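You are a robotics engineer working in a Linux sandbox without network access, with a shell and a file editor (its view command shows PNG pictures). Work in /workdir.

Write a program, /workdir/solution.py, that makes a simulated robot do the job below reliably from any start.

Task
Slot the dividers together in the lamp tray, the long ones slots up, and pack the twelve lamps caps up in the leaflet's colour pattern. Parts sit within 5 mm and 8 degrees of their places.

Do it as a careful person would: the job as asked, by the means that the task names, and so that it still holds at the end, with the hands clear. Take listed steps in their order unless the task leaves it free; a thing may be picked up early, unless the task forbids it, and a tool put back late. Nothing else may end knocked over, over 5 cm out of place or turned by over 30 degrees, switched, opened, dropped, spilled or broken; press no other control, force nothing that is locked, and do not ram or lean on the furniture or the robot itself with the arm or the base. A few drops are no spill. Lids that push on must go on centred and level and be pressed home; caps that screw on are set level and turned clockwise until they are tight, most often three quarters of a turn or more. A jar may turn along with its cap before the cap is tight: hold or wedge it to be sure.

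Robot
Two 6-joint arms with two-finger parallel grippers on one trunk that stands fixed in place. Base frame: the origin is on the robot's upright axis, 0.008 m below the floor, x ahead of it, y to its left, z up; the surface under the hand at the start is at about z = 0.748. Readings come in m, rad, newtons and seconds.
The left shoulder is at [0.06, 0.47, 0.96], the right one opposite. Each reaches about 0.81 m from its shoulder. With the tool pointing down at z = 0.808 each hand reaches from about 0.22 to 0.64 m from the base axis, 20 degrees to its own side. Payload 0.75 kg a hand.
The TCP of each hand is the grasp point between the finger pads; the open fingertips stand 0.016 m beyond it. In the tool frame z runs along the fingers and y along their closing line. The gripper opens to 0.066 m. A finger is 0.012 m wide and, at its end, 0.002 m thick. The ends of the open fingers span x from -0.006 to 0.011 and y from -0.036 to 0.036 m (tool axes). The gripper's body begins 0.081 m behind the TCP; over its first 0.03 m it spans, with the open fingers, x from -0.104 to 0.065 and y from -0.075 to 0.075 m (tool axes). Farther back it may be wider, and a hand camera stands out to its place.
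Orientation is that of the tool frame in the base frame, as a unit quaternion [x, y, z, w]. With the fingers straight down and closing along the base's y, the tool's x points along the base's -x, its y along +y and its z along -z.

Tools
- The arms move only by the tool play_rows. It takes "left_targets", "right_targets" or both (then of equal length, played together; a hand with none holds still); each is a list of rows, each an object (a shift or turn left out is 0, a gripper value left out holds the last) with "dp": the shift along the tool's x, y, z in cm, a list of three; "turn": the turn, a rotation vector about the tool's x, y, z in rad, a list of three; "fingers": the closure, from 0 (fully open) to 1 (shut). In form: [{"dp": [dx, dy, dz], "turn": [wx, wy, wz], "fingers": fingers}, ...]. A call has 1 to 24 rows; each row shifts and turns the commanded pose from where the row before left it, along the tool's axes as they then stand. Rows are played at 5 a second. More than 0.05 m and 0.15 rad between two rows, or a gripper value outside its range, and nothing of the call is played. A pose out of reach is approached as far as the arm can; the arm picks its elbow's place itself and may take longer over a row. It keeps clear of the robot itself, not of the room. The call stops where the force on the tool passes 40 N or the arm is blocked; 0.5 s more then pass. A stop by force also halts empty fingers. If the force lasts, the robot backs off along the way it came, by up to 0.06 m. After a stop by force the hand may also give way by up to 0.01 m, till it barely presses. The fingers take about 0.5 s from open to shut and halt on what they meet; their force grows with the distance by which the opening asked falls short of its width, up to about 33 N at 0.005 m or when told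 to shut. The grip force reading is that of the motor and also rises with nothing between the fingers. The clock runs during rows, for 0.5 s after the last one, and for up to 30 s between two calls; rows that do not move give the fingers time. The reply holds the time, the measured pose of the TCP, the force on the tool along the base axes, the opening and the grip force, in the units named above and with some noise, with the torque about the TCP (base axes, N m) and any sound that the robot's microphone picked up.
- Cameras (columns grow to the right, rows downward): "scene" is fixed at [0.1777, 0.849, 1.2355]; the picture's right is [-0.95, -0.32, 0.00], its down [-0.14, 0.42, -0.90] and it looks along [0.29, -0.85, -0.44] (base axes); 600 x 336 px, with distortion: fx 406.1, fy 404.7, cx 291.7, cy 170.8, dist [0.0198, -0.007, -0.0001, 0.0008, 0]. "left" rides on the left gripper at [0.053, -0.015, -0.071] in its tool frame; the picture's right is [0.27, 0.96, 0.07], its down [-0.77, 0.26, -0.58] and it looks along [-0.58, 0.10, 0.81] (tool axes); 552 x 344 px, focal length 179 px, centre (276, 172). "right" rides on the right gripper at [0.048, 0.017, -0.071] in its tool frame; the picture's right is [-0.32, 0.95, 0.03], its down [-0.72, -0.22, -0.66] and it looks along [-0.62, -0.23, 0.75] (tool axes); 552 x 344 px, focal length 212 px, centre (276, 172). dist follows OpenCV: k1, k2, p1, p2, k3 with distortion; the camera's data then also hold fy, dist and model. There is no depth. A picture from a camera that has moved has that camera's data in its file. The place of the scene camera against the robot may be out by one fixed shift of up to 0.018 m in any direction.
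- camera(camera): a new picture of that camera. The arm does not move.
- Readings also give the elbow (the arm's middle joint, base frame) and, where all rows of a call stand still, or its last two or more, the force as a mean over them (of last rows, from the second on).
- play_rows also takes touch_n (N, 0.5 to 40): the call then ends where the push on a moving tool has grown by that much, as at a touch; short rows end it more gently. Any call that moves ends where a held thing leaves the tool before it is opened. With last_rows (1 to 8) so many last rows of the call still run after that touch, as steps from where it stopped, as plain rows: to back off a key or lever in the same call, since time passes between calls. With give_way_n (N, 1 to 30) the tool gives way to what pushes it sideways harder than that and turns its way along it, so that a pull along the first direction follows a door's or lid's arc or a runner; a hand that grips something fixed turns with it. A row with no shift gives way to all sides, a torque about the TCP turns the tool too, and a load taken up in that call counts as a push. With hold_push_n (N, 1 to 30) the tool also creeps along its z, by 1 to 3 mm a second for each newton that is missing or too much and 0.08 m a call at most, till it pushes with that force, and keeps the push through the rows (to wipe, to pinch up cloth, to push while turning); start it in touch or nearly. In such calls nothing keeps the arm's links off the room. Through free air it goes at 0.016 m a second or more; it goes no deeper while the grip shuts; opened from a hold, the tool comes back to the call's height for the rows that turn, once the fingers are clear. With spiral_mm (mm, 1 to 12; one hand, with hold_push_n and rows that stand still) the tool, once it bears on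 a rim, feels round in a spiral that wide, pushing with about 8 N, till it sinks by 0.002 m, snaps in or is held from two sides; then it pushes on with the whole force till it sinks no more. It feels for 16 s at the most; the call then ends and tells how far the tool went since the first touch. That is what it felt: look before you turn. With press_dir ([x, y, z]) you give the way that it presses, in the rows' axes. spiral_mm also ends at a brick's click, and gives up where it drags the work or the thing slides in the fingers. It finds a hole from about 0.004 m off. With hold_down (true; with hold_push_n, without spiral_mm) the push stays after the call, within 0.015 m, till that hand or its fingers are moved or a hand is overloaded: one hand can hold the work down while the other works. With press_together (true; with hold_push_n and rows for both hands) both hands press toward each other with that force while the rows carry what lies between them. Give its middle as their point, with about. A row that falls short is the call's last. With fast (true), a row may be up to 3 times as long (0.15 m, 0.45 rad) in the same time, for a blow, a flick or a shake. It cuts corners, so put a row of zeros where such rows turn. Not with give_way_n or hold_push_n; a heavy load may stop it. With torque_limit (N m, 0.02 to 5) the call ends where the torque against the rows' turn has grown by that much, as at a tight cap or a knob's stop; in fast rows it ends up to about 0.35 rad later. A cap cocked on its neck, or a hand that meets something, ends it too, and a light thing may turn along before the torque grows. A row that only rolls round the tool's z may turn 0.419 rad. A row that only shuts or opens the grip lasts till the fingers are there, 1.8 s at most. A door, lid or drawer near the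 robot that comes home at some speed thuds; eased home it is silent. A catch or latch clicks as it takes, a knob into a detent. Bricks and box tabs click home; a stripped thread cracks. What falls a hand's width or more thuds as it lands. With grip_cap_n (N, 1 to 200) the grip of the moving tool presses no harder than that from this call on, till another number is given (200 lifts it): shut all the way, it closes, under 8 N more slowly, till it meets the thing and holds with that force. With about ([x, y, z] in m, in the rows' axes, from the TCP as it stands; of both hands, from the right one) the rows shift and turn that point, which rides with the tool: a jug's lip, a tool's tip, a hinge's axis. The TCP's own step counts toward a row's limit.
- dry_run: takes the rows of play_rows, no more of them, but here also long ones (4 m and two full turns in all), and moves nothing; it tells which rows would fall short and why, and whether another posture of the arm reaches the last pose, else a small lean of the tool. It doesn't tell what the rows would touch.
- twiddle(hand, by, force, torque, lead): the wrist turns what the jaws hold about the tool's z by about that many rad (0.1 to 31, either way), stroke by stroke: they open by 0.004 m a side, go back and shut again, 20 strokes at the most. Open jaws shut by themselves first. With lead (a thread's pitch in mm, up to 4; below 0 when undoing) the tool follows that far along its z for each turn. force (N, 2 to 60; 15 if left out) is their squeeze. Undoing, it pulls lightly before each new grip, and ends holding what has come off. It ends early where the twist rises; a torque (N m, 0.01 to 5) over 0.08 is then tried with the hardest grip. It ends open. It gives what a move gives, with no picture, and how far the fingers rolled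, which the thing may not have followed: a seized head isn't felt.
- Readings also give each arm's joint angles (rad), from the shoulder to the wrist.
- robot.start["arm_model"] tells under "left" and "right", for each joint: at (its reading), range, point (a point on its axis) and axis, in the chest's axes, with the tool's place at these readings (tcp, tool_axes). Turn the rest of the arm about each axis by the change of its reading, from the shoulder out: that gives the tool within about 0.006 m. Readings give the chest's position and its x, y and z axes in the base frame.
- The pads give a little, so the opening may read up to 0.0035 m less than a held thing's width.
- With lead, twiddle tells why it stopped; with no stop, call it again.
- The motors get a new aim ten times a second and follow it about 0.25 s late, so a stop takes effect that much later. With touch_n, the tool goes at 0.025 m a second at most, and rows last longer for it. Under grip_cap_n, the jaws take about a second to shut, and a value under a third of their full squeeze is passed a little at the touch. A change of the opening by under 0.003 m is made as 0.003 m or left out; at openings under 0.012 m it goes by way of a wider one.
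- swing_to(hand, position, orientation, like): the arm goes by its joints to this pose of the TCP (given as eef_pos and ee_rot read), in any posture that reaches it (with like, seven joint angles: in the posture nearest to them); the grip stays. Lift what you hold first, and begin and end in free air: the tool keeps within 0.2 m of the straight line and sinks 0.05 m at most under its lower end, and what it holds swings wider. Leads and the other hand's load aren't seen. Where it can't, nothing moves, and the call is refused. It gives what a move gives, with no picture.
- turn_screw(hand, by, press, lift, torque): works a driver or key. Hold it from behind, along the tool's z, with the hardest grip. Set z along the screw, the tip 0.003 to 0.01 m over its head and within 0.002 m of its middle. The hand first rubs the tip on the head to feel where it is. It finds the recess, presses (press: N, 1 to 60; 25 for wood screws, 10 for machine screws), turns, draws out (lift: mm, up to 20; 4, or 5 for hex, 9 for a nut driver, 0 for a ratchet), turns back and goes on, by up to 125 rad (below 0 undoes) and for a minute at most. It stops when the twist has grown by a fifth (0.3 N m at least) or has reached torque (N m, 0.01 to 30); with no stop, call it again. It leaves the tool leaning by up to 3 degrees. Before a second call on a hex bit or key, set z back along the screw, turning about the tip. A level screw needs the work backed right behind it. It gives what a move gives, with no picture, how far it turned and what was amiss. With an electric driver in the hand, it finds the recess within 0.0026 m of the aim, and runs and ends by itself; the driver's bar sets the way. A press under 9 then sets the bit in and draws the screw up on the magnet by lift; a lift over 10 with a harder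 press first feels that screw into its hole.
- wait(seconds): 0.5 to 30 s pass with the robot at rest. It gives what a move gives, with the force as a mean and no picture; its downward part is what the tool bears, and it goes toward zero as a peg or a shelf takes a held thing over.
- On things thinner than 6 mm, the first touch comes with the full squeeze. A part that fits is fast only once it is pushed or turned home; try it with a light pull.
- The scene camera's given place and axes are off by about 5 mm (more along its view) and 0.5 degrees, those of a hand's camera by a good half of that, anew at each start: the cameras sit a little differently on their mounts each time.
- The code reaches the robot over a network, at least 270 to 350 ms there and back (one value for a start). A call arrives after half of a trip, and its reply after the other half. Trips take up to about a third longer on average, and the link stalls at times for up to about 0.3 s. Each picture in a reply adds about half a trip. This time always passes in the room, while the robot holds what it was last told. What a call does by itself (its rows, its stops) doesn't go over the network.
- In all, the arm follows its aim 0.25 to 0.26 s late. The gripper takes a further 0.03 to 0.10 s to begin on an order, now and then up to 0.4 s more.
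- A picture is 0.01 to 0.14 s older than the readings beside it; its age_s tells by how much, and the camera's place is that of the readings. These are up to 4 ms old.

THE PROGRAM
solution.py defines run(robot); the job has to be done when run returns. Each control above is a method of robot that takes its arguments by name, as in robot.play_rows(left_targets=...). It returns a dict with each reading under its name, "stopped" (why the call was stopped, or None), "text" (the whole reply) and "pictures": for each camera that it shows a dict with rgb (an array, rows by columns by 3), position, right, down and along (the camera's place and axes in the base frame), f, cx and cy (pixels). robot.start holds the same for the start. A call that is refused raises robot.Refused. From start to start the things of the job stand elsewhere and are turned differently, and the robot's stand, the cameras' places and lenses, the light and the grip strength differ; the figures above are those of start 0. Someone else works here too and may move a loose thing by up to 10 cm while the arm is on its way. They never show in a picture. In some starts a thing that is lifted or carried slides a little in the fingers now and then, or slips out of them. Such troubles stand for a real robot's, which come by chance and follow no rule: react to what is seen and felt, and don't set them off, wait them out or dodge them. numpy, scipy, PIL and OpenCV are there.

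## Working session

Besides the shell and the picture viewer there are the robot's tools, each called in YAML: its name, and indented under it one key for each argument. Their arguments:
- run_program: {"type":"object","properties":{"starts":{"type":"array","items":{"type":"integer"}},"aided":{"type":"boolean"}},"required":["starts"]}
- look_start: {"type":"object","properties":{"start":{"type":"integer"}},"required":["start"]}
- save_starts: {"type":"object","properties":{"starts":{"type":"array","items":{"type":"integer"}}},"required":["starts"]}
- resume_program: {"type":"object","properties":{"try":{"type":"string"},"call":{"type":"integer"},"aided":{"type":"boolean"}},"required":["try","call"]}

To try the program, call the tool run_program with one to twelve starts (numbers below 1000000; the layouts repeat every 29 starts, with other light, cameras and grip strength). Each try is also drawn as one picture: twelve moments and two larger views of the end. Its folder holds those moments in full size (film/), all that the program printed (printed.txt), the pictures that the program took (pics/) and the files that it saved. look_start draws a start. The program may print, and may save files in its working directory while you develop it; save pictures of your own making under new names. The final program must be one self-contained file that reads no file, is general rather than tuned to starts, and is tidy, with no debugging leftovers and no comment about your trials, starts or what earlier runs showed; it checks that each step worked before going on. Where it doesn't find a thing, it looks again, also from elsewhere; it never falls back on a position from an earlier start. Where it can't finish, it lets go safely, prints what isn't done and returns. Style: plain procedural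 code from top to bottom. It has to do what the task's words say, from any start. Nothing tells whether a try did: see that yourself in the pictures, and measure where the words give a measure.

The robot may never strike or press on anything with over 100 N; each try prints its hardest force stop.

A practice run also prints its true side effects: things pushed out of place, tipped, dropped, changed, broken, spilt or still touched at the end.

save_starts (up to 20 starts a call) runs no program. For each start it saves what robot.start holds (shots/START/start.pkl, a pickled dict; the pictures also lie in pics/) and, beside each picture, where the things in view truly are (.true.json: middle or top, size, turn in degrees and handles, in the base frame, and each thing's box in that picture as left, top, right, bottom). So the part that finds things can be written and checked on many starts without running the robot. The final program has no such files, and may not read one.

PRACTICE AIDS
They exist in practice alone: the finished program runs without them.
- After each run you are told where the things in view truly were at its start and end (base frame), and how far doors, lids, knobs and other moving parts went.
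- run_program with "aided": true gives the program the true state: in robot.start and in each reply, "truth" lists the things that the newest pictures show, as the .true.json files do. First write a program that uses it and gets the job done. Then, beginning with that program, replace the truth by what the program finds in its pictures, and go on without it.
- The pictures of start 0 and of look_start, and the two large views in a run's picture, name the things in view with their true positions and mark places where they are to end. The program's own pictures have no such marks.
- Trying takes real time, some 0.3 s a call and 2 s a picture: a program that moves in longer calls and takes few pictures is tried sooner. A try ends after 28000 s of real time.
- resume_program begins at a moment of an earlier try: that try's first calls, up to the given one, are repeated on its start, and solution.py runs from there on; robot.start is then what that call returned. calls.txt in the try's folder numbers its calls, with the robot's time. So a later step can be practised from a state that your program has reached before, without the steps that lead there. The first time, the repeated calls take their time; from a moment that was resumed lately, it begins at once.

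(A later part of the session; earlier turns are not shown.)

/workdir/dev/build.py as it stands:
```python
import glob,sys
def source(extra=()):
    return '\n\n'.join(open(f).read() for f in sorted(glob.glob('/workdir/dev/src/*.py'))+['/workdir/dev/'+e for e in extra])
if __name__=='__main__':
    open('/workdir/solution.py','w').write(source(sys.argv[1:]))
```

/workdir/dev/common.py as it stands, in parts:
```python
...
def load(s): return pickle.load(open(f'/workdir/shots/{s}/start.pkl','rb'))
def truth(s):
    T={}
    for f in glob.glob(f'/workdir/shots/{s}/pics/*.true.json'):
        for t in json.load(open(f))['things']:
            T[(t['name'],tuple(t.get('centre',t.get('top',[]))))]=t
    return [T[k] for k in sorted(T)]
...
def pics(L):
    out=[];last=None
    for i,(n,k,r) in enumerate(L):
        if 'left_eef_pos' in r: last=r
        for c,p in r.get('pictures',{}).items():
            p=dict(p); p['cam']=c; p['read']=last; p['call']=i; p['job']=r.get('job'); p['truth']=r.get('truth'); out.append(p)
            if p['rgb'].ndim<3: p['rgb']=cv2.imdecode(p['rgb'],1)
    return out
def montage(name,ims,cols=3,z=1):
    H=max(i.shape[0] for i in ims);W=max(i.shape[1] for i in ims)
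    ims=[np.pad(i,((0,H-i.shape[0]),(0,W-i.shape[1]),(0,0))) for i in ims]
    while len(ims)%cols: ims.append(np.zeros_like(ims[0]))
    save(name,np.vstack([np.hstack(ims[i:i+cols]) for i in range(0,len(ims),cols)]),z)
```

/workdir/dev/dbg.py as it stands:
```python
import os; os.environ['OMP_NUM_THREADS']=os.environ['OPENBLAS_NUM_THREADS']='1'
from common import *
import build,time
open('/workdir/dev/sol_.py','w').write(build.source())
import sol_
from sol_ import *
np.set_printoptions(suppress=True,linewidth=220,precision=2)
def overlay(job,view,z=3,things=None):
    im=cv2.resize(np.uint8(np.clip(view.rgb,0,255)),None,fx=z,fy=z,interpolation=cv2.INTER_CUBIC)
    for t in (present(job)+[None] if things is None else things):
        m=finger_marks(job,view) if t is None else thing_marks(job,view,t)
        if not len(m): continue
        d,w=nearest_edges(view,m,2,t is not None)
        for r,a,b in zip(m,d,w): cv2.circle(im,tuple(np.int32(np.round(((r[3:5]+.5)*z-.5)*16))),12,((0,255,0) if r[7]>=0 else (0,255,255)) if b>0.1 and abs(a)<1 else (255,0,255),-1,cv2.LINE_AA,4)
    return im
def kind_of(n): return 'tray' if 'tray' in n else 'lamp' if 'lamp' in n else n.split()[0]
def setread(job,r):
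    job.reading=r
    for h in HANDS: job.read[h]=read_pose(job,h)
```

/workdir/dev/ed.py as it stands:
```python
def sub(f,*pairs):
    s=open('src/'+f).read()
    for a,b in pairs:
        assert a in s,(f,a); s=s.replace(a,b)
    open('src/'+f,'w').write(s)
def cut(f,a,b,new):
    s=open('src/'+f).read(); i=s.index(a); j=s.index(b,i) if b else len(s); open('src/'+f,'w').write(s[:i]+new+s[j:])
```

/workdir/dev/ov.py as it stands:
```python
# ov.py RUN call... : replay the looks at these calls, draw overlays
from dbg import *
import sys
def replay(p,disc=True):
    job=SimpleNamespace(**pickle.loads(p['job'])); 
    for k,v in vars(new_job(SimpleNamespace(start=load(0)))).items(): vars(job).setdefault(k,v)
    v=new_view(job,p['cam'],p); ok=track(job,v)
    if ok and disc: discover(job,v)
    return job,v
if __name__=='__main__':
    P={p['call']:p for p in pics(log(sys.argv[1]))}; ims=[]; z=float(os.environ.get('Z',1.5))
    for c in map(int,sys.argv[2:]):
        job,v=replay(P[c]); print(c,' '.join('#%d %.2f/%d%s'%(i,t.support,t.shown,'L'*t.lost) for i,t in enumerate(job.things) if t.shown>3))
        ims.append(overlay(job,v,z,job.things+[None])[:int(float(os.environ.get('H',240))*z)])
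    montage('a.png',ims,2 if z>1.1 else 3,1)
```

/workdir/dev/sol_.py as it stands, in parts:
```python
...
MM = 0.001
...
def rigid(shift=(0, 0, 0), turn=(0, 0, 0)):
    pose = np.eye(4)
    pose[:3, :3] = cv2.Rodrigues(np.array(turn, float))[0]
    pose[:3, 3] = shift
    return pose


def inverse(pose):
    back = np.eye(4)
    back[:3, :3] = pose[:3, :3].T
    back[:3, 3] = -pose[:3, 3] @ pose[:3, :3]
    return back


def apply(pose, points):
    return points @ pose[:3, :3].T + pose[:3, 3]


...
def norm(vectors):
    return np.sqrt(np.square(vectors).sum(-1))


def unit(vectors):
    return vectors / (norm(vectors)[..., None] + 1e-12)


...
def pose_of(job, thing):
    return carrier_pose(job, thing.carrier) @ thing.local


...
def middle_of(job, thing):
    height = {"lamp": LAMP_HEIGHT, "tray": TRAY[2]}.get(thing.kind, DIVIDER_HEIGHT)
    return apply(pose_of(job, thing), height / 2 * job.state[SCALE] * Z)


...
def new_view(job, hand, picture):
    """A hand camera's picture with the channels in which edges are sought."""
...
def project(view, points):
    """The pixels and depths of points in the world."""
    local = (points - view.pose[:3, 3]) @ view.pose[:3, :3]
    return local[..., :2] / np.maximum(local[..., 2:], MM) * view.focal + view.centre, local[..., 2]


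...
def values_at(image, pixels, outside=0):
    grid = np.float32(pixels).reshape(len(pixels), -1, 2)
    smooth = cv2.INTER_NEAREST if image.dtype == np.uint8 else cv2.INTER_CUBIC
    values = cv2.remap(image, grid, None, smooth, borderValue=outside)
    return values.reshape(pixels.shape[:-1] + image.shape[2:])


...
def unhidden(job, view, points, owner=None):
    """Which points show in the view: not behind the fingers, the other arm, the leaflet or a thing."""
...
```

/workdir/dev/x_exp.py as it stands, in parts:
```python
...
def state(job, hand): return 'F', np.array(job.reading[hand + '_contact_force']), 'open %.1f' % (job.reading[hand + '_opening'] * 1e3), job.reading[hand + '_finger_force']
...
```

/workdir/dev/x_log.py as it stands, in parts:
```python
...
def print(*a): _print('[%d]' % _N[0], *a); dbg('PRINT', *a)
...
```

```bash
cd /workdir/dev; cat > t2.py <<'E'
from ov import *
# rectified views of the racks
P=[p for p in pics(log(sys.argv[1])) if p['job'] and p['call']>200]
best={'long':[], 'short':[]}
for p in P:
    job=SimpleNamespace(**pickle.loads(p['job'])); v=new_view(job,p['cam'],p)
    for kind in best:
        R=[r.pose for r in job.racks if r.kind==kind]; pose=R[0].copy(); pose[:3,3]=np.mean([r[:3,3] for r in R],0)
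        g=apply(pose,np.array(list(product((-.09,0,.09),(-.06,0,.06),(0,)))))
        if unhidden(job,v,g).mean()>0.85:
            d=v.pose[:3,3]-pose[:3,3]; best[kind].append((norm(d),p['call'],p,pose,d@pose[:3,:3]))
ims=[]
for kind in best:
    B=sorted(best[kind],key=lambda b:b[0]); ch=[]
    for b in B:
        if all(norm(unit(b[4])-unit(c[4]))>0.35 for c in ch): ch.append(b)
    for d,c,p,pose,dd in ch[:3]:
        job,v=replay(p,False); print(kind,c,dd*1e3,'foot',(pose[2,3]-job.state[1])*1e3,'s',job.state[0],[ (apply(inverse(pose),r.pose[:3,3])*1e3).round(1) for r in job.racks if r.kind==kind])
        pose[2,3]=job.state[1]
        xs,ys=np.meshgrid(np.arange(-110,110,.4),np.arange(-85,85,.4)); pts=np.dstack([xs,ys,0*xs+4])*MM
        im=np.uint8(np.clip(values_at(v.rgb,project(v,apply(pose,pts))[0])*1.7,0,255)).copy()
        for x in range(-100,101,20):
            for y in range(-80,81,20): cv2.circle(im,(int((x+110)/.4),int((y+85)/.4)),2 if x or y else 4,(255,255,0),-1)
        ims.append(im)
montage('a.png',ims,3)
E
python3 t2.py 016_start58
```

```text
long 593 [-214.58  -45.57  291.28] foot 5.131198559614081 s 0.9539581581684153 [array([ -0. , -20. ,  -0.1]), array([ 0. , 20. ,  0.1])]
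long 375 [-350.69  -64.79  188.95] foot 5.013584663030035 s 0.9539119241208147 [array([ -0. , -20. ,  -0.1]), array([ 0. , 20. ,  0.1])]
short 507 [540.69 123.78 306.61] foot 4.483173721395173 s 0.9538162768193688 [array([ -0.3, -40.4,  -0.5]), array([-0.1,  0.1,  0. ]), array([ 0.4, 40.3,  0.5])]
```

View /workdir/view/a.png

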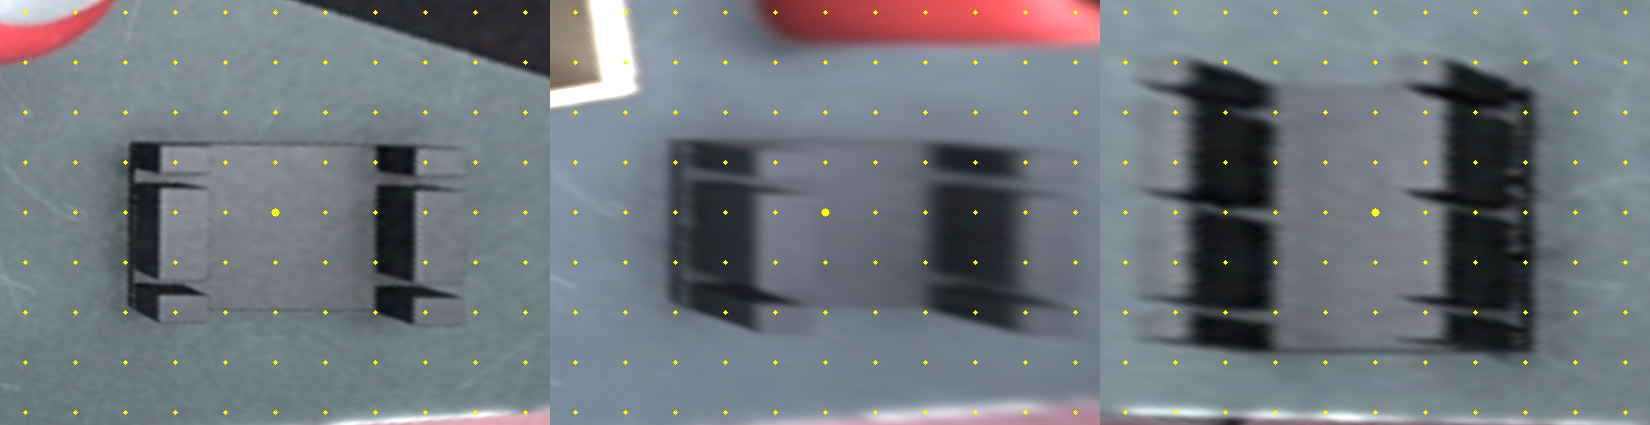

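```bash
cd /workdir/runs; for r in 016_start31 016_start58 016_start59 016_start62 016_start63 016_start65 013_start38; do echo $r; grep "LOST\|found" $r/out.txt | sed -E 's/ +look (.) ([a-z_]+).*\] [0-9]+ / \1 \2 /' | cut -c1-110; done; cat 016_start62/printed.txt 016_start58/printed.txt | cut -c1-120
```

```text
016_start31
[329 559] l look_at lamp#10 found low#12 0.48/17
016_start58
[456 800] r look_at lamp#12 found
[480 842] r look_at lamp#12 found
016_start59
[371 626] l look_at lamp#8 found
016_start62
[357 617] r take lamp#17 LOST
[375 649] r put lamp#14 LOST lamp#17 found low#3 0.44/32
[379 655] r confirm lamp#14 found low#10 0.29/21
016_start63
[77 172] l watch short#3 LOST low#2 0.44/46
[90 196] l put short#3 found
[108 231] l watch short#3 LOST low#5 0.30/34
[118 250] l put short#3 found low#2 0.11/38
016_start65
013_start38
[46 111] r look_at short#5 LOST
[83 194] l look_at short#5 found
[345] Setback: the yellow lamp isn't where it was
[573] Done: the dividers are slotted together and the lamps stand in the leaflet's pattern.
[216] Setback: the blue lamp has slid in the fingers, or its place has moved
[451] Setback: the left arm stopped: stopped in row 7 (left hand): the held thing left the tool; the commanded pose is n
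[475] Setback: the right arm stopped: stopped in row 6 (right hand): the held thing left the tool; the commanded pose is
[502] Setback: the blue lamp has slid in the fingers, or its place has moved
[612] Done: the dividers are slotted together and the lamps stand in the leaflet's pattern.
```

```bash
cd /workdir/runs; awk -F'[][ ]' '$2>=340 && $2<=385' 016_start62/out.txt | grep -v "down" | cut -c1-170; awk -F'[][ ]' '$2>=208 && $2<=222' 016_start58/out.txt | cut -c1-150;  awk -F'[][ ]' '$2>=449 && $2<=506' 016_start58/out.txt | grep -v "down\|close_in" | cut -c1-150
```

```text
[340 583]   look r confirm 0.6s o38.2 tray 1.00/238 it 0.95/58 tilt 0.2 pad [ -1.4   0.7 137.5] ang -9.0 | true [-3.1 -4.1 -1.7] 0
[340 583] END [ 1.5 -0.2  0.2] tray [479.3 -22.2] empty 6
[340 583] MOVE yellow lamp #8 right  margin 8.8 tilt 72 [ 581.5 -185.4  821.2] [465.4  50.5 824.6]
[342 587]   look r look_at 0.6s o66.0 tray 1.00/138 it 0.98/48 tilt 0.0 pad [-44.  -41.9 255.8] ang -8.4 | true [-3.9 -5.1 -1.4] 0
[345 594]   look r close_in 0.7s o48.0 tray 0.89/62 it 0.25/36 tilt 0.0 pad [  0.7  -0.2 114.1] ang -71.8 | true [-3.9 -5.  -1.4] 0 low#8 0.25/36
[345 594] PRINT Setback: the yellow lamp isn't where it was
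[346 597] MOVE yellow lamp #8 right  margin 8.8 tilt 72 [ 581.7 -185.6  821.2] [465.4  50.5 824.6]
[348 602]   look r look_at 0.6s o66.0 tray 1.00/134 it 0.98/48 tilt 0.0 pad [-41.7 -40.4 255.1] ang -9.0 | true [-4.  -5.2 -1.4] 0
[351 609]   look r close_in 0.7s o48.0 tray 0.87/63 it 0.69/37 tilt 2.2 pad [ -1.4  -0.1 113.3] ang -73.9 | true [-3.3 -2.6 -1.5] 0
[353 612]   look r close_in 0.7s o48.0 tray 0.83/198 it 0.85/90 tilt 1.0 pad [-2.3 -1.5 81.9] ang -70.6 | true [-3.7 -4.4 -1.3] 0 low#17 0.38/26
[355 616]    settle 2 [2.3 1.6 1. ] -> [0.2 0.4 2.5]
[357 617]   look r take 0.7s o23.5 tray 0.73/177 it 0.93/78 tilt 1.6 pad [ 0. -1. 81.] ang -72.6 | true [-3.7 -4.7 -0.8] 0 lamp#17 LOST
[359 621]   look r take 0.4s o23.5 tray 0.00/0 it 0.83/78 tilt 1.5 pad [ 0.1 -0.5 80.9] ang -72.0 | true [-4.3 -4.1 -1.4] 0
[362 630]   look r watch 0.3s o23.5 tray 0.00/0 it 0.92/75 tilt 0.9 pad [ 0.1 -0.5 80.9] ang -72.0 | true [-1.3 -3.6 -1.3] 0
[364 634]   look l look_at 0.6s o66.0 tray 0.98/118 it 1.00/37 tilt 0.4 pad [ 0.1 -0.6 81.2] ang -71.5 | true [-1.3 -3.4 -1.3] 0
[366 637]   look r watch 0.8s o23.5 tray 0.00/1 it 0.91/76 tilt 1.5 pad [ 0.1 -0.3 80.9] ang -72.1 | true [-1.1 -3.4 -1.1] 0 low#1 0.33/54 low#3 0.41/46 low#14 0.40/53
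[367 637]   look l look_at 0.6s o66.0 tray 1.00/83 it 1.00/29 tilt 1.2 pad [ 0.1 -0.3 80.7] ang -71.8 | true [-1.4 -3.5 -1.3] 0
[370 643]    settle 3 [ 4.4 -0.4 -3. ] -> [0.7 1.  3.8]
[375 649]   look r put 0.9s o23.5 tray 1.00/10 it 0.84/46 tilt 0.4 pad [ 0.1 -0.2 80.8] ang -71.8 | true [-1.7 -3.2 -1. ] 1 lamp#14 LOST lamp#17 found low#3 0.44/32
[377 652]   look r put 0.6s o38.4 tray 1.00/10 it 0.88/58 tilt 0.8 pad [ 0.8 -1.  79.8] ang -72.5 | true [-0.8 -3.3 -1.9] 0
[379 655]   look r confirm 0.5s o38.4 tray 0.18/10 it 0.00/0 tilt 0.8 pad [  2.4  -3.  163.8] ang -71.9 | true [-0.9 -3.2 -1.9] 0 lamp#14 found low#10 0.29/21
[382 663]   look r look_at 0.6s o66.0 tray 1.00/162 it 0.91/32 tilt 0.7 pad [ 73.2 -55.2 242.5] ang -18.0 | true [-1.3 -3.3 -1.9] 0
[382 663] END [1.6 0.  0.7] tray [479.  -22.6] empty 5
[382 663] MOVE yellow lamp #12 left  margin 9.0 tilt 16 [523.6 317.9 824.3] [428.1  -3.4 827.8]
[385 671]   look l look_at 0.6s o66.0 tray 1.00/134 it 1.00/49 tilt 0.0 pad [-19.3  18.8 260.6] ang 0.3 | true [-69.2  86.9  -1.3] 0
[209 389]   look l close_in 0.2s o47.9 tray 0.00/0 it 0.78/82 tilt 0.0 pad [ -1.5   1.3 113.1] ang -55.7 | true [-8.6 13.   0.3] 0
[211 391]   look l close_in 0.3s o47.9 tray 1.00/3 it 0.85/113 tilt 0.0 pad [-0.4  1.8 80.6] ang -55.5 | true [-8.5 13.   0.2] 0
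[212 393]    settle 1 [ 0.4 -1.8  3.4] -> [ 0.5  1.1 -0.4]
[214 395]   look l take 0.2s o23.2 tray 0.00/0 it 0.83/96 tilt 0.9 pad [ 0.2 -0.1 84.4] ang -56.3 | true [-8.2 13.1  1. ] 1
[216 398]   look l take 0.2s o23.0 tray 0.00/0 it 0.83/91 tilt 1.5 pad [-0.9  0.6 94.6] ang -57.2 | true [-8.  12.9  1.5] 0
[216 398] PRINT Setback: the blue lamp has slid in the fingers, or its place has moved
[217 400] MOVE blue lamp #11 left  margin 9.0 tilt 57 held [530.4   1.  852.7]
[219 403]   look l watch 0.2s o23.0 tray 0.00/0 it 0.75/90 tilt 0.1 pad [-1.1  0.6 94.7] ang -57.2 | true [-7.9 11.8  1.1] 1
[221 407]   look r look_at 0.4s o65.5 tray 1.00/206 it 0.80/44 tilt 0.3 pad [-0.9  0.4 94.3] ang -57.0 | true [-7.9 12.3  0. ] 1
[450 786]   look l take 0.1s o24.4 tray 0.00/0 it 0.88/105 tilt 0.8 pad [-0.6  1.  83. ] ang -48.2 | true [-7.1 10.   0.5] 0
[451 786]    !! stopped in row 7 (left hand): the held thing left the tool; the commanded pose is now the measured one []
[451 789] PRINT Setback: the left arm stopped: stopped in row 7 (left hand): the held thing left the tool; the commanded pose is now the measured one
[456 800]   look r look_at 0.4s o66.1 tray 1.00/116 it 0.95/43 tilt 86.3 pad [-163.1  241.6   -0.6] ang -26.0 | true [-5.5 10.9  0.4] 91 lamp#12 found
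[458 803]   look r look_at 0.5s o66.1 tray 1.00/184 it 0.96/46 tilt 86.7 pad [-156.7  236.2   59.9] ang -80.1 | true [-5.2 10.6 -0.4] 91
[460 807]   look r look_at 0.4s o66.1 tray 0.98/57 it 0.93/45 tilt 87.6 pad [-146.5  243.5   93.9] ang 86.4 | true [-4.6 10.6 -1.6] 91
[460 807] MOVE blue lamp #12 right  margin 7.2 tilt 56 [ 474.1 -246.8  776.2] [430.8  49.9 842.2]
[462 814]   look r take 0.1s o47.9 tray 0.00/0 it 0.98/77 tilt 89.9 pad [-48.9 109.2  81.7] ang -58.0 | true [-5.  10.3 -0.8] 91
[472 828]    settle 6 [-3.9 -3.   3.4] -> [1.9 0.8 2.4]
[474 830]   look r take 0.1s o23.0 tray 0.00/0 it 0.91/90 tilt 92.4 pad [ 0.6 -1.9 83.6] ang -56.0 | true [-6.  10.2 -0.3] 91
[475 830]    !! stopped in row 6 (right hand): the held thing left the tool; the commanded pose is now the measured one []
[475 833] PRINT Setback: the right arm stopped: stopped in row 6 (right hand): the held thing left the tool; the commanded pose is now the measured on
[480 842]   look r look_at 0.5s o65.5 tray 1.00/41 it 0.97/45 tilt 92.0 pad [-151.7  248.5   46.7] ang 93.9 | true [-4.3 10.1 -0.4] 91 lamp#12 found
[482 844]   look r look_at 0.4s o65.5 tray 1.00/29 it 0.97/44 tilt 92.2 pad [-154.9  245.6   62.2] ang 95.7 | true [-4.3 10.1 -1. ] 91
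[484 848]   look r look_at 0.4s o65.5 tray 1.00/87 it 0.95/47 tilt 91.1 pad [-157.6  242.8   28.7] ang -92.6 | true [-4.5 10.1 -0.8] 91
[484 848] MOVE blue lamp #12 right  margin 7.1 tilt 56 [ 487.  -265.6  772.9] [431.   49.7 842.2]
[486 853]   look r take 0.1s o47.6 tray 0.00/0 it 0.97/73 tilt 91.9 pad [-51.7 111.6  79.8] ang -57.3 | true [-4.8 10.1 -0.3] 91
[491 860]    settle 1 [-2.8 -1.  -0. ] -> [-0.2  0.3  0.4]
[493 862]   look r take 0.1s o23.0 tray 0.00/0 it 0.89/91 tilt 92.6 pad [ 0.3 -0.4 84.2] ang -56.4 | true [-5.  11.3 -0.4] 91
[495 866]   look r take 0.1s o23.0 tray 0.00/0 it 0.88/90 tilt 92.2 pad [ 0.3 -0.3 84.2] ang -56.5 | true [-5.3 10.2  0.1] 91
[497 871]   look r watch 0.4s o23.0 tray 0.00/0 it 0.88/86 tilt 2.2 pad [-0.   0.6 89.8] ang -58.0 | true [-8.2 10.2  1.3] 0
[499 875]   look l look_at 0.5s o66.1 tray 1.00/146 it 0.98/46 tilt 1.4 pad [-0.1  0.6 89.7] ang -57.2 | true [-8.9 10.2  1. ] 0
[501 878]   look r watch 0.4s o23.0 tray 1.00/7 it 0.89/86 tilt 1.0 pad [-0.1  0.6 89.9] ang -57.5 | true [-9.8  9.8  1. ] 1
[502 878]   look l look_at 0.5s o66.1 tray 1.00/142 it 1.00/36 tilt 0.5 pad [-0.1  0.6 89.6] ang -57.0 | true [-10.1   9.8   0.7] 1
[502 878] PRINT Setback: the blue lamp has slid in the fingers, or its place has moved
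[503 882] MOVE blue lamp #12 right  margin 7.4 tilt 57 held [430.2  50.1 847.8]
[505 885]   look r watch 0.2s o23.0 tray 0.00/0 it 0.86/88 tilt 1.3 pad [-0.1  0.5 89.9] ang -57.5 | true [-9.   9.6  0.8] 1
```

```bash
cd /workdir/dev; cat > t1.py <<'E'
from ov import *
L=log('016_start59'); P=[p for p in pics(L) if p['job']]; last=None
for p in P:
    job=SimpleNamespace(**pickle.loads(p['job'])); t=job.things[14]; key=(t.lost,tuple(middle_of(job,t).round(2)))
    if key!=last: print(p['call'],t.colour,t.lost,middle_of(job,t),pose_of(job,t)[:3,2],t.support,t.shown,t.sightings)
    last=key
for i in (10,20,30,40,100,110,112,113,114):
    print(i,[(t['centre'],t['tilt']) for t in L[i][2].get('truth',[]) if 'yellow' in t['name']])
E
python3 t1.py; grep -n "#14" ../runs/016_start59/out.txt | cut -c1-200 | head
```

```text
5 None True [0.   0.   0.79] [0. 0. 1.] 0.0 0.0 0
7 None True [0.  0.  0.8] [0. 0. 1.] 0.0 0.0 0
9 None True [0.   0.   0.79] [0. 0. 1.] 0.0 0.0 0
13 yellow False [ 0.51 -0.17  0.79] [ 0. -0.  1.] 0.9759519038076152 49.89999999999999 0
20 yellow False [ 0.51 -0.18  0.79] [0. 0. 1.] 0.9431578947368422 47.49999999999999 2
116 yellow False [ 0.59 -0.14  0.76] [0.9  0.43 0.  ] 0.9681122448979593 78.39999999999999 0
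10 [([0.694, 0.268, 0.792], 0), ([0.576, 0.227, 0.792], 0), ([0.506, -0.177, 0.792], 0)]
20 [([0.694, 0.268, 0.792], 0), ([0.576, 0.227, 0.792], 0), ([0.506, -0.177, 0.792], 0)]
30 [([0.694, 0.268, 0.792], 0), ([0.576, 0.227, 0.792], 0), ([0.506, -0.177, 0.792], 0)]
40 [([0.694, 0.268, 0.792], 0), ([0.576, 0.227, 0.792], 0), ([0.506, -0.177, 0.792], 0)]
100 [([0.694, 0.268, 0.792], 0), ([0.576, 0.227, 0.792], 0), ([0.506, -0.177, 0.792], 0)]
110 [([0.694, 0.268, 0.792], 0), ([0.576, 0.227, 0.792], 0), ([0.506, -0.177, 0.792], 0)]
112 [([0.694, 0.268, 0.792], 0), ([0.576, 0.227, 0.792], 0), ([0.506, -0.177, 0.792], 0)]
113 [([0.694, 0.268, 0.792], 0), ([0.576, 0.227, 0.792], 0), ([0.588, -0.138, 0.758], 91)]
114 [([0.694, 0.268, 0.792], 0), ([0.576, 0.227, 0.792], 0), ([0.588, -0.138, 0.758], 91)]
127:[194 345]   look r close_in 0.3s o28.2 tray 0.00/0 it 0.99/106 tilt 0.1 pad [45.7  0.6 53. ] ang 20.1 | true [-3.4  0.2 -1.1] 0 low#14 0.38/16
```

View /workdir/runs/016_start59/film.png

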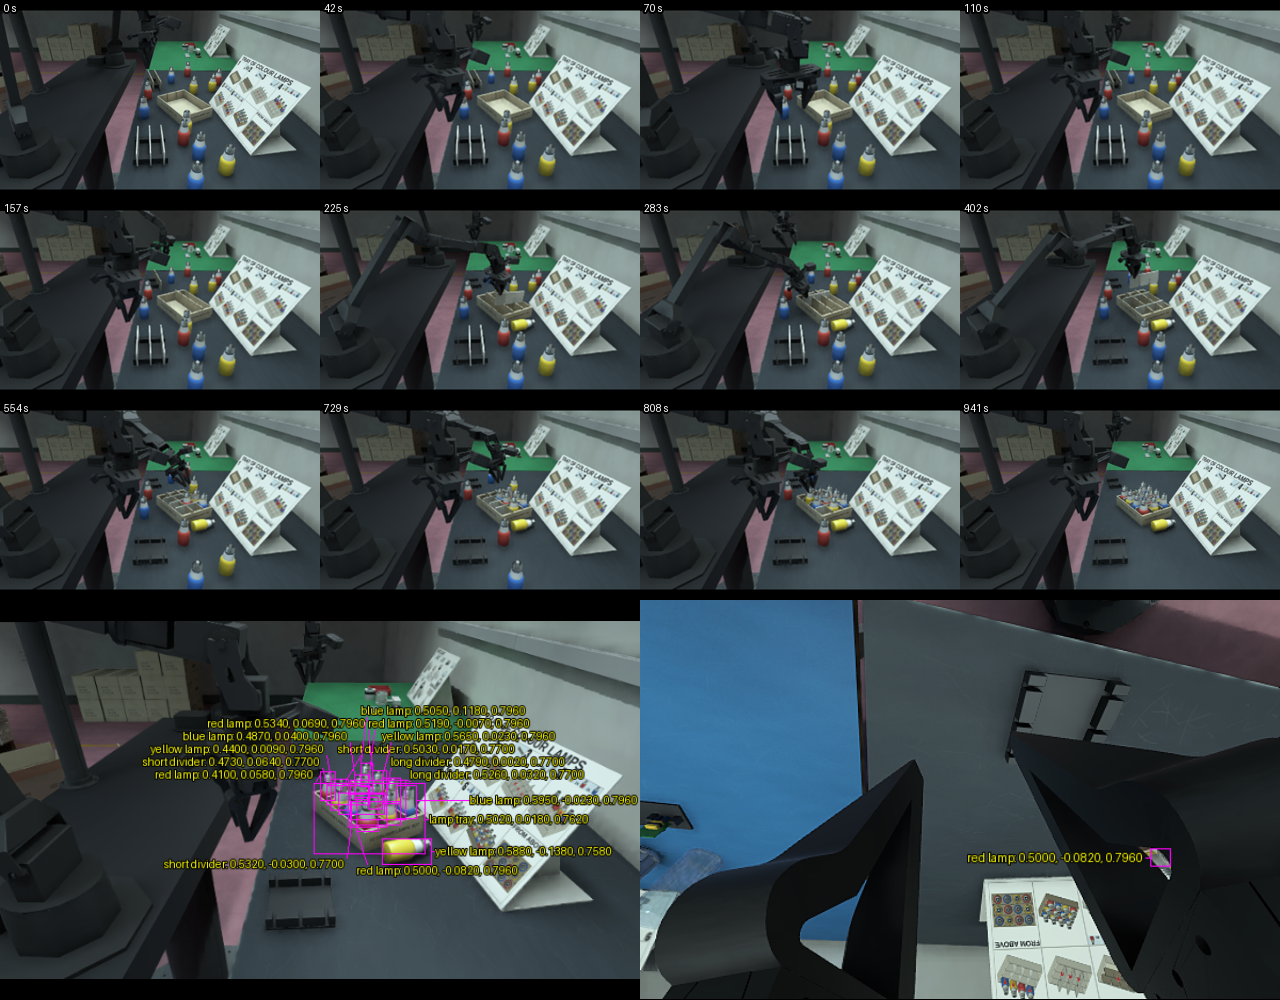

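```bash
cd /workdir/dev; python3 - <<'E'
from ed import *
sub('70_plan.py',("            for spot in spots for yaw in np.radians((180, 135, 225, 90, 270))]","            for spot in spots if spot[0, 3] > 0.3 for yaw in np.radians((180, 135, 225, 90, 270))]"))
E
for r in 59:48 64:41 63:47 61:50 58:50; do N=5 python3 tp.py 016_start${r%:*} ${r#*:} 2>&1 | tail -5 | cut -c1-130; done
```

```text
47 17 0.0s   long divider left  margin 9.0 pad [-34.13   0.    44.8 ] dir [ 0.17  0.   -0.98] goal [0.53 0.03 0.74] [-0. -0.  1.]
47 16 0.0s   long divider left  margin 8.3 pad [21.33  0.   44.8 ] dir [-0.17  0.   -0.98] goal [0.48 0.   0.74] [-0. -0.  1.]
47 15 0.0s   short divider right  margin 8.3 pad [-7.47 -0.   44.8 ] dir [-0.5  -0.   -0.87] goal [ 0.54 -0.03  0.74] [-0. -0.  1.
47 14 0.0s   short divider right  margin 8.3 pad [-7.47 -0.   44.8 ] dir [-0.5  -0.   -0.87] goal [0.51 0.02 0.74] [-0. -0.  1.]
47 13 0.1s   short divider right  margin 9.0 pad [49.07  0.   44.8 ] dir [-0.34  0.   -0.94] goal [0.48 0.06 0.74] [-0. -0.  1.]
41 17 0.0s   long divider left  margin 9.0 pad [21.3   0.   44.74] dir [-0. -0. -1.] goal [0.48 0.12 0.74] [-0. -0.  1.]
41 16 0.0s   long divider left  margin 9.0 pad [21.3   0.   44.74] dir [-0.  0. -1.] goal [0.43 0.11 0.74] [-0. -0.  1.]
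41 15 0.4s   short divider right  margin 6.7 pad [49.   -0.   44.74] dir [-0.34 -0.   -0.94] goal [0.46 0.06 0.74] [-0. -0.  1.]
41 14 1.6s   short divider right swap margin 9.0 pad [63.91 -0.   44.74] dir [-0.77  0.   -0.64] goal [0.46 0.12 0.74] [-0. -0.  1
41 13 1.5s   short divider right swap margin 9.0 pad [ 0.   -0.   44.74] dir [-0.77  0.   -0.64] goal [0.45 0.17 0.74] [-0. -0.  1
47 17 0.0s   long divider left  margin 9.0 pad [-18.75  -0.    39.36] dir [ 0.34 -0.   -0.94] goal [0.54 0.07 0.74] [ 0. -0.  1.]
47 16 0.0s   long divider left  margin 8.2 pad [-29.99   0.    39.36] dir [-0.  0. -1.] goal [0.49 0.06 0.74] [ 0. -0.  1.]
47 15 0.5s   short divider right  margin 7.4 pad [-43.11   0.    39.36] dir [ 0.34  0.   -0.94] goal [0.52 0.01 0.74] [ 0. -0.  1.
47 14 0.2s   short divider right  margin 7.2 pad [-43.11  -0.    44.99] dir [ 0.64  0.   -0.77] goal [0.52 0.06 0.74] [ 0. -0.  1.
47 13 0.9s   short divider right swap margin 9.0 pad [-43.11   0.    39.36] dir [ 0.64 -0.   -0.77] goal [0.51 0.11 0.74] [ 0. -0.
48 17 0.1s   long divider left  margin 9.0 pad [-68.23  -0.    42.14] dir [ 0.5   0.   -0.87] goal [ 0.51 -0.03  0.74] [0. 0. 1.]
48 16 1.6s   long divider left swap margin 9.0 pad [-20.07  -0.    42.14] dir [ 0.77 -0.   -0.64] goal [ 0.5  -0.08  0.74] [0. 0. 
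48 15 0.1s   short divider right  margin 9.0 pad [46.15  0.   42.14] dir [-0.34  0.   -0.94] goal [ 0.56 -0.06  0.74] [0. 0. 1.]
48 14 0.0s   short divider right  margin 9.0 pad [-7.02 -0.   42.14] dir [-0.34  0.   -0.94] goal [ 0.51 -0.06  0.74] [0. 0. 1.]
48 13 0.0s   short divider right  margin 8.9 pad [-0.   -0.   42.14] dir [-0.17  0.   -0.98] goal [ 0.45 -0.05  0.74] [0. 0. 1.]
49 17 0.0s   long divider left  margin 9.0 pad [18.46 -0.15 45.6 ] dir [-0.18 -0.01 -0.98] goal [0.51 0.07 0.75] [0. 0. 1.]
49 16 0.0s   long divider left  margin 9.0 pad [19.05 -0.   40.01] dir [-0.  0. -1.] goal [0.46 0.07 0.75] [0. 0. 1.]
49 15 0.3s   short divider right  margin 6.0 pad [-43.82  -0.    40.01] dir [ 0.34 -0.   -0.94] goal [0.48 0.02 0.75] [0. 0. 1.]
49 14 1.5s   short divider right swap margin 9.0 pad [-57.16  -0.    40.01] dir [ 0.5  -0.   -0.87] goal [0.48 0.07 0.75] [0. 0. 1
49 13 1.4s   short divider right swap margin 9.0 pad [-0.   -0.   40.01] dir [ 0.77  0.   -0.64] goal [0.49 0.12 0.75] [0. 0. 1.]
```

```bash
cd /workdir/dev; python3 build.py x_log.py; python3 -c "import ast;ast.parse(open('/workdir/solution.py').read())"
```

```text
(no output)
```

run_program:
  starts: [64,59,61,31]
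  aided: true

```text
start 64: the program ran to its end; ended at 1078 s after 588 calls; force stops 0; side effects: none; picture: runs/017_start64/film.png
truly, at the start (base frame, m): lamp tray middle [0.455, 0.106, 0.761], turned 95.0 degrees; long divider middle [0.292, 0.383, 0.77], turned -77.0 degrees; long divider middle [0.336, 0.392, 0.77], turned -77.0 degrees; short divider middle [0.34, -0.22, 0.77], turned 99.0 degrees; short divider middle [0.384, -0.213, 0.77], turned 99.0 degrees; short divider middle [0.428, -0.206, 0.77], turned 99.0 degrees; red lamp middle [0.479, -0.408, 0.791], turned 109.0 degrees; blue lamp middle [0.657, 0.059, 0.791], turned -119.0 degrees; yellow lamp middle [0.44, 0.265, 0.791], turned -82.0 degrees; red lamp middle [0.674, 0.443, 0.791], turned 126.0 degrees; blue lamp middle [0.414, -0.41, 0.791], turned 120.0 degrees; yellow lamp middle [0.644, -0.049, 0.791], turned 121.0 degrees; red lamp middle [0.314, 0.044, 0.791], turned -94.0 degrees; blue lamp middle [0.636, -0.231, 0.791], turned 37.0 degrees; yellow lamp middle [0.463, 0.354, 0.791], turned 39.0 degrees; red lamp middle [0.656, -0.334, 0.791], turned -100.0 degrees
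truly, at the end (base frame, m): lamp tray middle [0.452, 0.106, 0.761], turned 95.0 degrees; long divider middle [0.479, 0.108, 0.769], turned -85.0 degrees; long divider middle [0.424, 0.103, 0.769], turned -85.0 degrees; short divider middle [0.456, 0.05, 0.769], turned -175.0 degrees; short divider middle [0.452, 0.106, 0.769], turned -174.0 degrees; short divider middle [0.447, 0.161, 0.769], turned -175.0 degrees; red lamp middle [0.39, 0.185, 0.795], turned 177.0 degrees; blue lamp middle [0.461, 0.022, 0.795], turned -82.0 degrees; yellow lamp middle [0.502, 0.193, 0.795], turned -89.0 degrees; red lamp middle [0.455, 0.077, 0.795], turned 87.0 degrees; blue lamp middle [0.445, 0.189, 0.795], turned -173.0 degrees; yellow lamp middle [0.515, 0.029, 0.795], turned 113.0 degrees; red lamp middle [0.506, 0.137, 0.795], turned -71.0 degrees; blue lamp middle [0.508, 0.082, 0.795], turned 104.0 degrees; yellow lamp middle [0.451, 0.133, 0.795], turned 17.0 degrees; red lamp middle [0.403, 0.019, 0.795], turned -63.0 degrees
[476] Setback: the blue lamp has slid in the fingers, or its place has moved
[588] Done: the dividers are slotted together and the lamps stand in the leaflet's pattern.

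start 59: the program ran to its end; ended at 1089 s after 617 calls; force stops 0; side effects: none; picture: runs/017_start59/film.png
truly, at the start (base frame, m): lamp tray middle [0.505, 0.016, 0.762], turned -58.0 degrees; long divider middle [0.311, 0.344, 0.771], turned -76.0 degrees; long divider middle [0.354, 0.355, 0.771], turned -76.0 degrees; short divider middle [0.323, -0.304, 0.771], turned 97.0 degrees; short divider middle [0.368, -0.299, 0.771], turned 97.0 degrees; short divider middle [0.413, -0.294, 0.771], turned 97.0 degrees; red lamp middle [0.493, -0.243, 0.792], turned -64.0 degrees; yellow lamp middle [0.694, 0.268, 0.792], turned -176.0 degrees; blue lamp middle [0.317, -0.058, 0.792], turned 68.0 degrees; red lamp middle [0.749, 0.369, 0.792], turned -160.0 degrees; yellow lamp middle [0.576, 0.227, 0.792], turned 69.0 degrees; blue lamp middle [0.542, -0.322, 0.792], turned 165.0 degrees; red lamp middle [0.562, 0.52, 0.792], turned 149.0 degrees; yellow lamp middle [0.506, -0.177, 0.792], turned -86.0 degrees; blue lamp middle [0.444, 0.385, 0.792], turned 12.0 degrees; red lamp middle [0.315, 0.141, 0.792], turned 111.0 degrees
truly, at the end (base frame, m): lamp tray middle [0.508, 0.016, 0.762], turned -57.0 degrees; long divider middle [0.532, 0.031, 0.77], turned 123.0 degrees; long divider middle [0.485, 0.0, 0.77], turned -57.0 degrees; short divider middle [0.538, -0.031, 0.77], turned -147.0 degrees; short divider middle [0.508, 0.016, 0.77], turned -147.0 degrees; short divider middle [0.478, 0.063, 0.77], turned -147.0 degrees; red lamp middle [0.505, -0.086, 0.796], turned 66.0 degrees; yellow lamp middle [0.572, 0.022, 0.796], turned 158.0 degrees; blue lamp middle [0.492, 0.038, 0.796], turned 101.0 degrees; red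 lamp middle [0.523, -0.01, 0.796], turned 159.0 degrees; yellow lamp middle [0.446, 0.009, 0.796], turned 44.0 degrees; blue lamp middle [0.601, -0.024, 0.796], turned 88.0 degrees; red lamp middle [0.54, 0.068, 0.796], turned 2.0 degrees; yellow lamp middle [0.463, 0.086, 0.796], turned -11.0 degrees; blue lamp middle [0.507, 0.117, 0.796], turned -9.0 degrees; red lamp middle [0.416, 0.054, 0.796], turned 112.0 degrees
[289] Setback: the right arm stopped: stopped in row 7 (right hand): the held thing left the tool; the commanded pose is now the measured one
[438] Setback: the right arm stopped: stopped in row 5 (right hand): the held thing left the tool; the commanded pose is now the measured one
[460] Setback: the right hand doesn't get to its place
[528] Setback: the left hand doesn't get to its place
[617] Done: the dividers are slotted together and the lamps stand in the leaflet's pattern.

start 61: the program ran to its end; ended at 1087 s after 574 calls; force stops 0; side effects: none; picture: runs/017_start61/film.png
truly, at the start (base frame, m): lamp tray middle [0.509, -0.053, 0.763], turned 176.0 degrees; long divider middle [0.294, 0.311, 0.771], turned -66.0 degrees; long divider middle [0.333, 0.328, 0.771], turned -66.0 degrees; short divider middle [0.363, -0.315, 0.771], turned 93.0 degrees; short divider middle [0.406, -0.313, 0.771], turned 93.0 degrees; short divider middle [0.448, -0.311, 0.771], turned 93.0 degrees; yellow lamp middle [0.43, 0.174, 0.79], turned -39.0 degrees; blue lamp middle [0.536, -0.185, 0.79], turned 105.0 degrees; red lamp middle [0.598, 0.137, 0.79], turned -111.0 degrees; yellow lamp middle [0.502, -0.476, 0.79], turned -73.0 degrees; blue lamp middle [0.507, -0.34, 0.79], turned 98.0 degrees; red lamp middle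 [0.502, 0.517, 0.79], turned 167.0 degrees; yellow lamp middle [0.43, 0.411, 0.79], turned -142.0 degrees; blue lamp middle [0.468, 0.226, 0.79], turned 178.0 degrees; red lamp middle [0.567, 0.226, 0.79], turned -59.0 degrees; yellow lamp middle [0.329, -0.08, 0.79], turned -120.0 degrees
truly, at the end (base frame, m): lamp tray middle [0.509, -0.055, 0.762], turned 176.0 degrees; long divider middle [0.511, -0.029, 0.77], turned 176.0 degrees; long divider middle [0.507, -0.082, 0.77], turned -4.0 degrees; short divider middle [0.561, -0.059, 0.77], turned -94.0 degrees; short divider middle [0.509, -0.055, 0.77], turned 86.0 degrees; short divider middle [0.456, -0.051, 0.77], turned -94.0 degrees; yellow lamp middle [0.487, -0.002, 0.794], turned -43.0 degrees; blue lamp middle [0.539, -0.004, 0.794], turned 86.0 degrees; red lamp middle [0.592, -0.01, 0.794], turned -175.0 degrees; yellow lamp middle [0.535, -0.057, 0.794], turned 158.0 degrees; blue lamp middle [0.481, -0.104, 0.794], turned 124.0 degrees; red lamp middle [0.532, -0.108, 0.794], turned -62.0 degrees; yellow lamp middle [0.427, -0.102, 0.794], turned -70.0 degrees; blue lamp middle [0.431, -0.05, 0.794], turned 149.0 degrees; red lamp middle [0.483, -0.055, 0.794], turned -76.0 degrees; yellow lamp middle [0.584, -0.113, 0.794], turned -107.0 degrees
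[105] Setback: the long divider has slid in the fingers, or its place has moved
[508] Setback: the left arm stopped: stopped in row 6 (left hand): the held thing left the tool; the commanded pose is now the measured one
[574] Done: the dividers are slotted together and the lamps stand in the leaflet's pattern.

start 31: the program ran to its end; ended at 946 s after 521 calls; force stops 0; side effects: none; picture: runs/017_start31/film.png
truly, at the start (base frame, m): lamp tray middle [0.462, 0.041, 0.764], turned 169.0 degrees; long divider middle [0.311, 0.307, 0.772], turned -106.0 degrees; long divider middle [0.35, 0.296, 0.772], turned -106.0 degrees; short divider middle [0.285, -0.243, 0.772], turned 134.0 degrees; short divider middle [0.314, -0.215, 0.772], turned 134.0 degrees; short divider middle [0.343, -0.187, 0.772], turned 134.0 degrees; red lamp middle [0.256, -0.387, 0.79], turned -177.0 degrees; blue lamp middle [0.41, 0.459, 0.79], turned 98.0 degrees; yellow lamp middle [0.499, 0.242, 0.79], turned 25.0 degrees; red lamp middle [0.58, 0.233, 0.79], turned 77.0 degrees; blue lamp middle [0.387, -0.064, 0.79], turned 162.0 degrees; yellow lamp middle [0.56, 0.326, 0.79], turned 20.0 degrees; red lamp middle [0.294, -0.079, 0.79], turned -153.0 degrees; blue lamp middle [0.312, 0.143, 0.79], turned 141.0 degrees; yellow lamp middle [0.462, -0.476, 0.79], turned -66.0 degrees; red lamp middle [0.599, -0.357, 0.79], turned 159.0 degrees
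truly, at the end (base frame, m): lamp tray middle [0.465, 0.041, 0.764], turned 168.0 degrees; long divider middle [0.459, 0.016, 0.771], turned -11.0 degrees; long divider middle [0.469, 0.065, 0.771], turned -12.0 degrees; short divider middle [0.513, 0.031, 0.771], turned 79.0 degrees; short divider middle [0.465, 0.041, 0.771], turned 79.0 degrees; short divider middle [0.416, 0.051, 0.771], turned 78.0 degrees; red lamp middle [0.449, 0.092, 0.794], turned 97.0 degrees; blue lamp middle [0.392, 0.056, 0.794], turned 131.0 degrees; yellow lamp middle [0.442, 0.044, 0.794], turned -2.0 degrees; red lamp middle [0.526, -0.021, 0.794], turned 36.0 degrees; blue lamp middle [0.537, 0.024, 0.794], turned -163.0 degrees; yellow lamp middle [0.548, 0.075, 0.794], turned -7.0 degrees; red lamp middle [0.382, 0.009, 0.794], turned -178.0 degrees; blue lamp middle [0.498, 0.085, 0.794], turned 145.0 degrees; yellow lamp middle [0.401, 0.104, 0.794], turned -137.0 degrees; red lamp middle [0.491, 0.036, 0.794], turned -169.0 degrees
[521] Done: the dividers are slotted together and the lamps stand in the leaflet's pattern.
```

```bash
cd /workdir/dev; cat > t2.py <<'E'
from dbg import *
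rows={k:[] for k in range(4)}
for s in range(29):
    st=load(s); p=st['pictures']['scene']; T=[t for t in truth(s) if 'tray' in t['name']][0]
    pose=rigid(T['centre'],np.radians(T['yaw'])*Z); h=np.array(T['size'])/2
    for k in range(4):
        R=pose@rigid(turn=k*np.pi/2*Z); a,b=(h[0],h[1]) if k%2==0 else (h[1],h[0])
        if unit(np.array(p['position'])-R[:3,3])@R[:3,1]<0.7: continue
        u,w=np.meshgrid(np.linspace(1.25*a,-1.25*a,300),np.linspace(2*h[2],-2*h[2],110))
        pts=apply(R,np.dstack([u,0*u+b,w]))-p['position']; loc=pts@np.array([p['right'],p['down'],p['along']]).T
        px=loc[...,:2]/loc[...,2:]*p['f']+[p['cx'],p['cy']]
        im=values_at(np.float32(p['rgb']),px); rows[k].append(np.uint8(np.clip(im*130/im[40:70].mean(),0,255)))
print({k:len(v) for k,v in rows.items()})
z=np.zeros((110,300,3),np.uint8)
montage('a.png',[(rows[k]+[z]*4)[i] for k in range(4) for i in range(4)],4)
E
python3 t2.py
```

```text
{0: 4, 1: 11, 2: 5, 3: 9}
```

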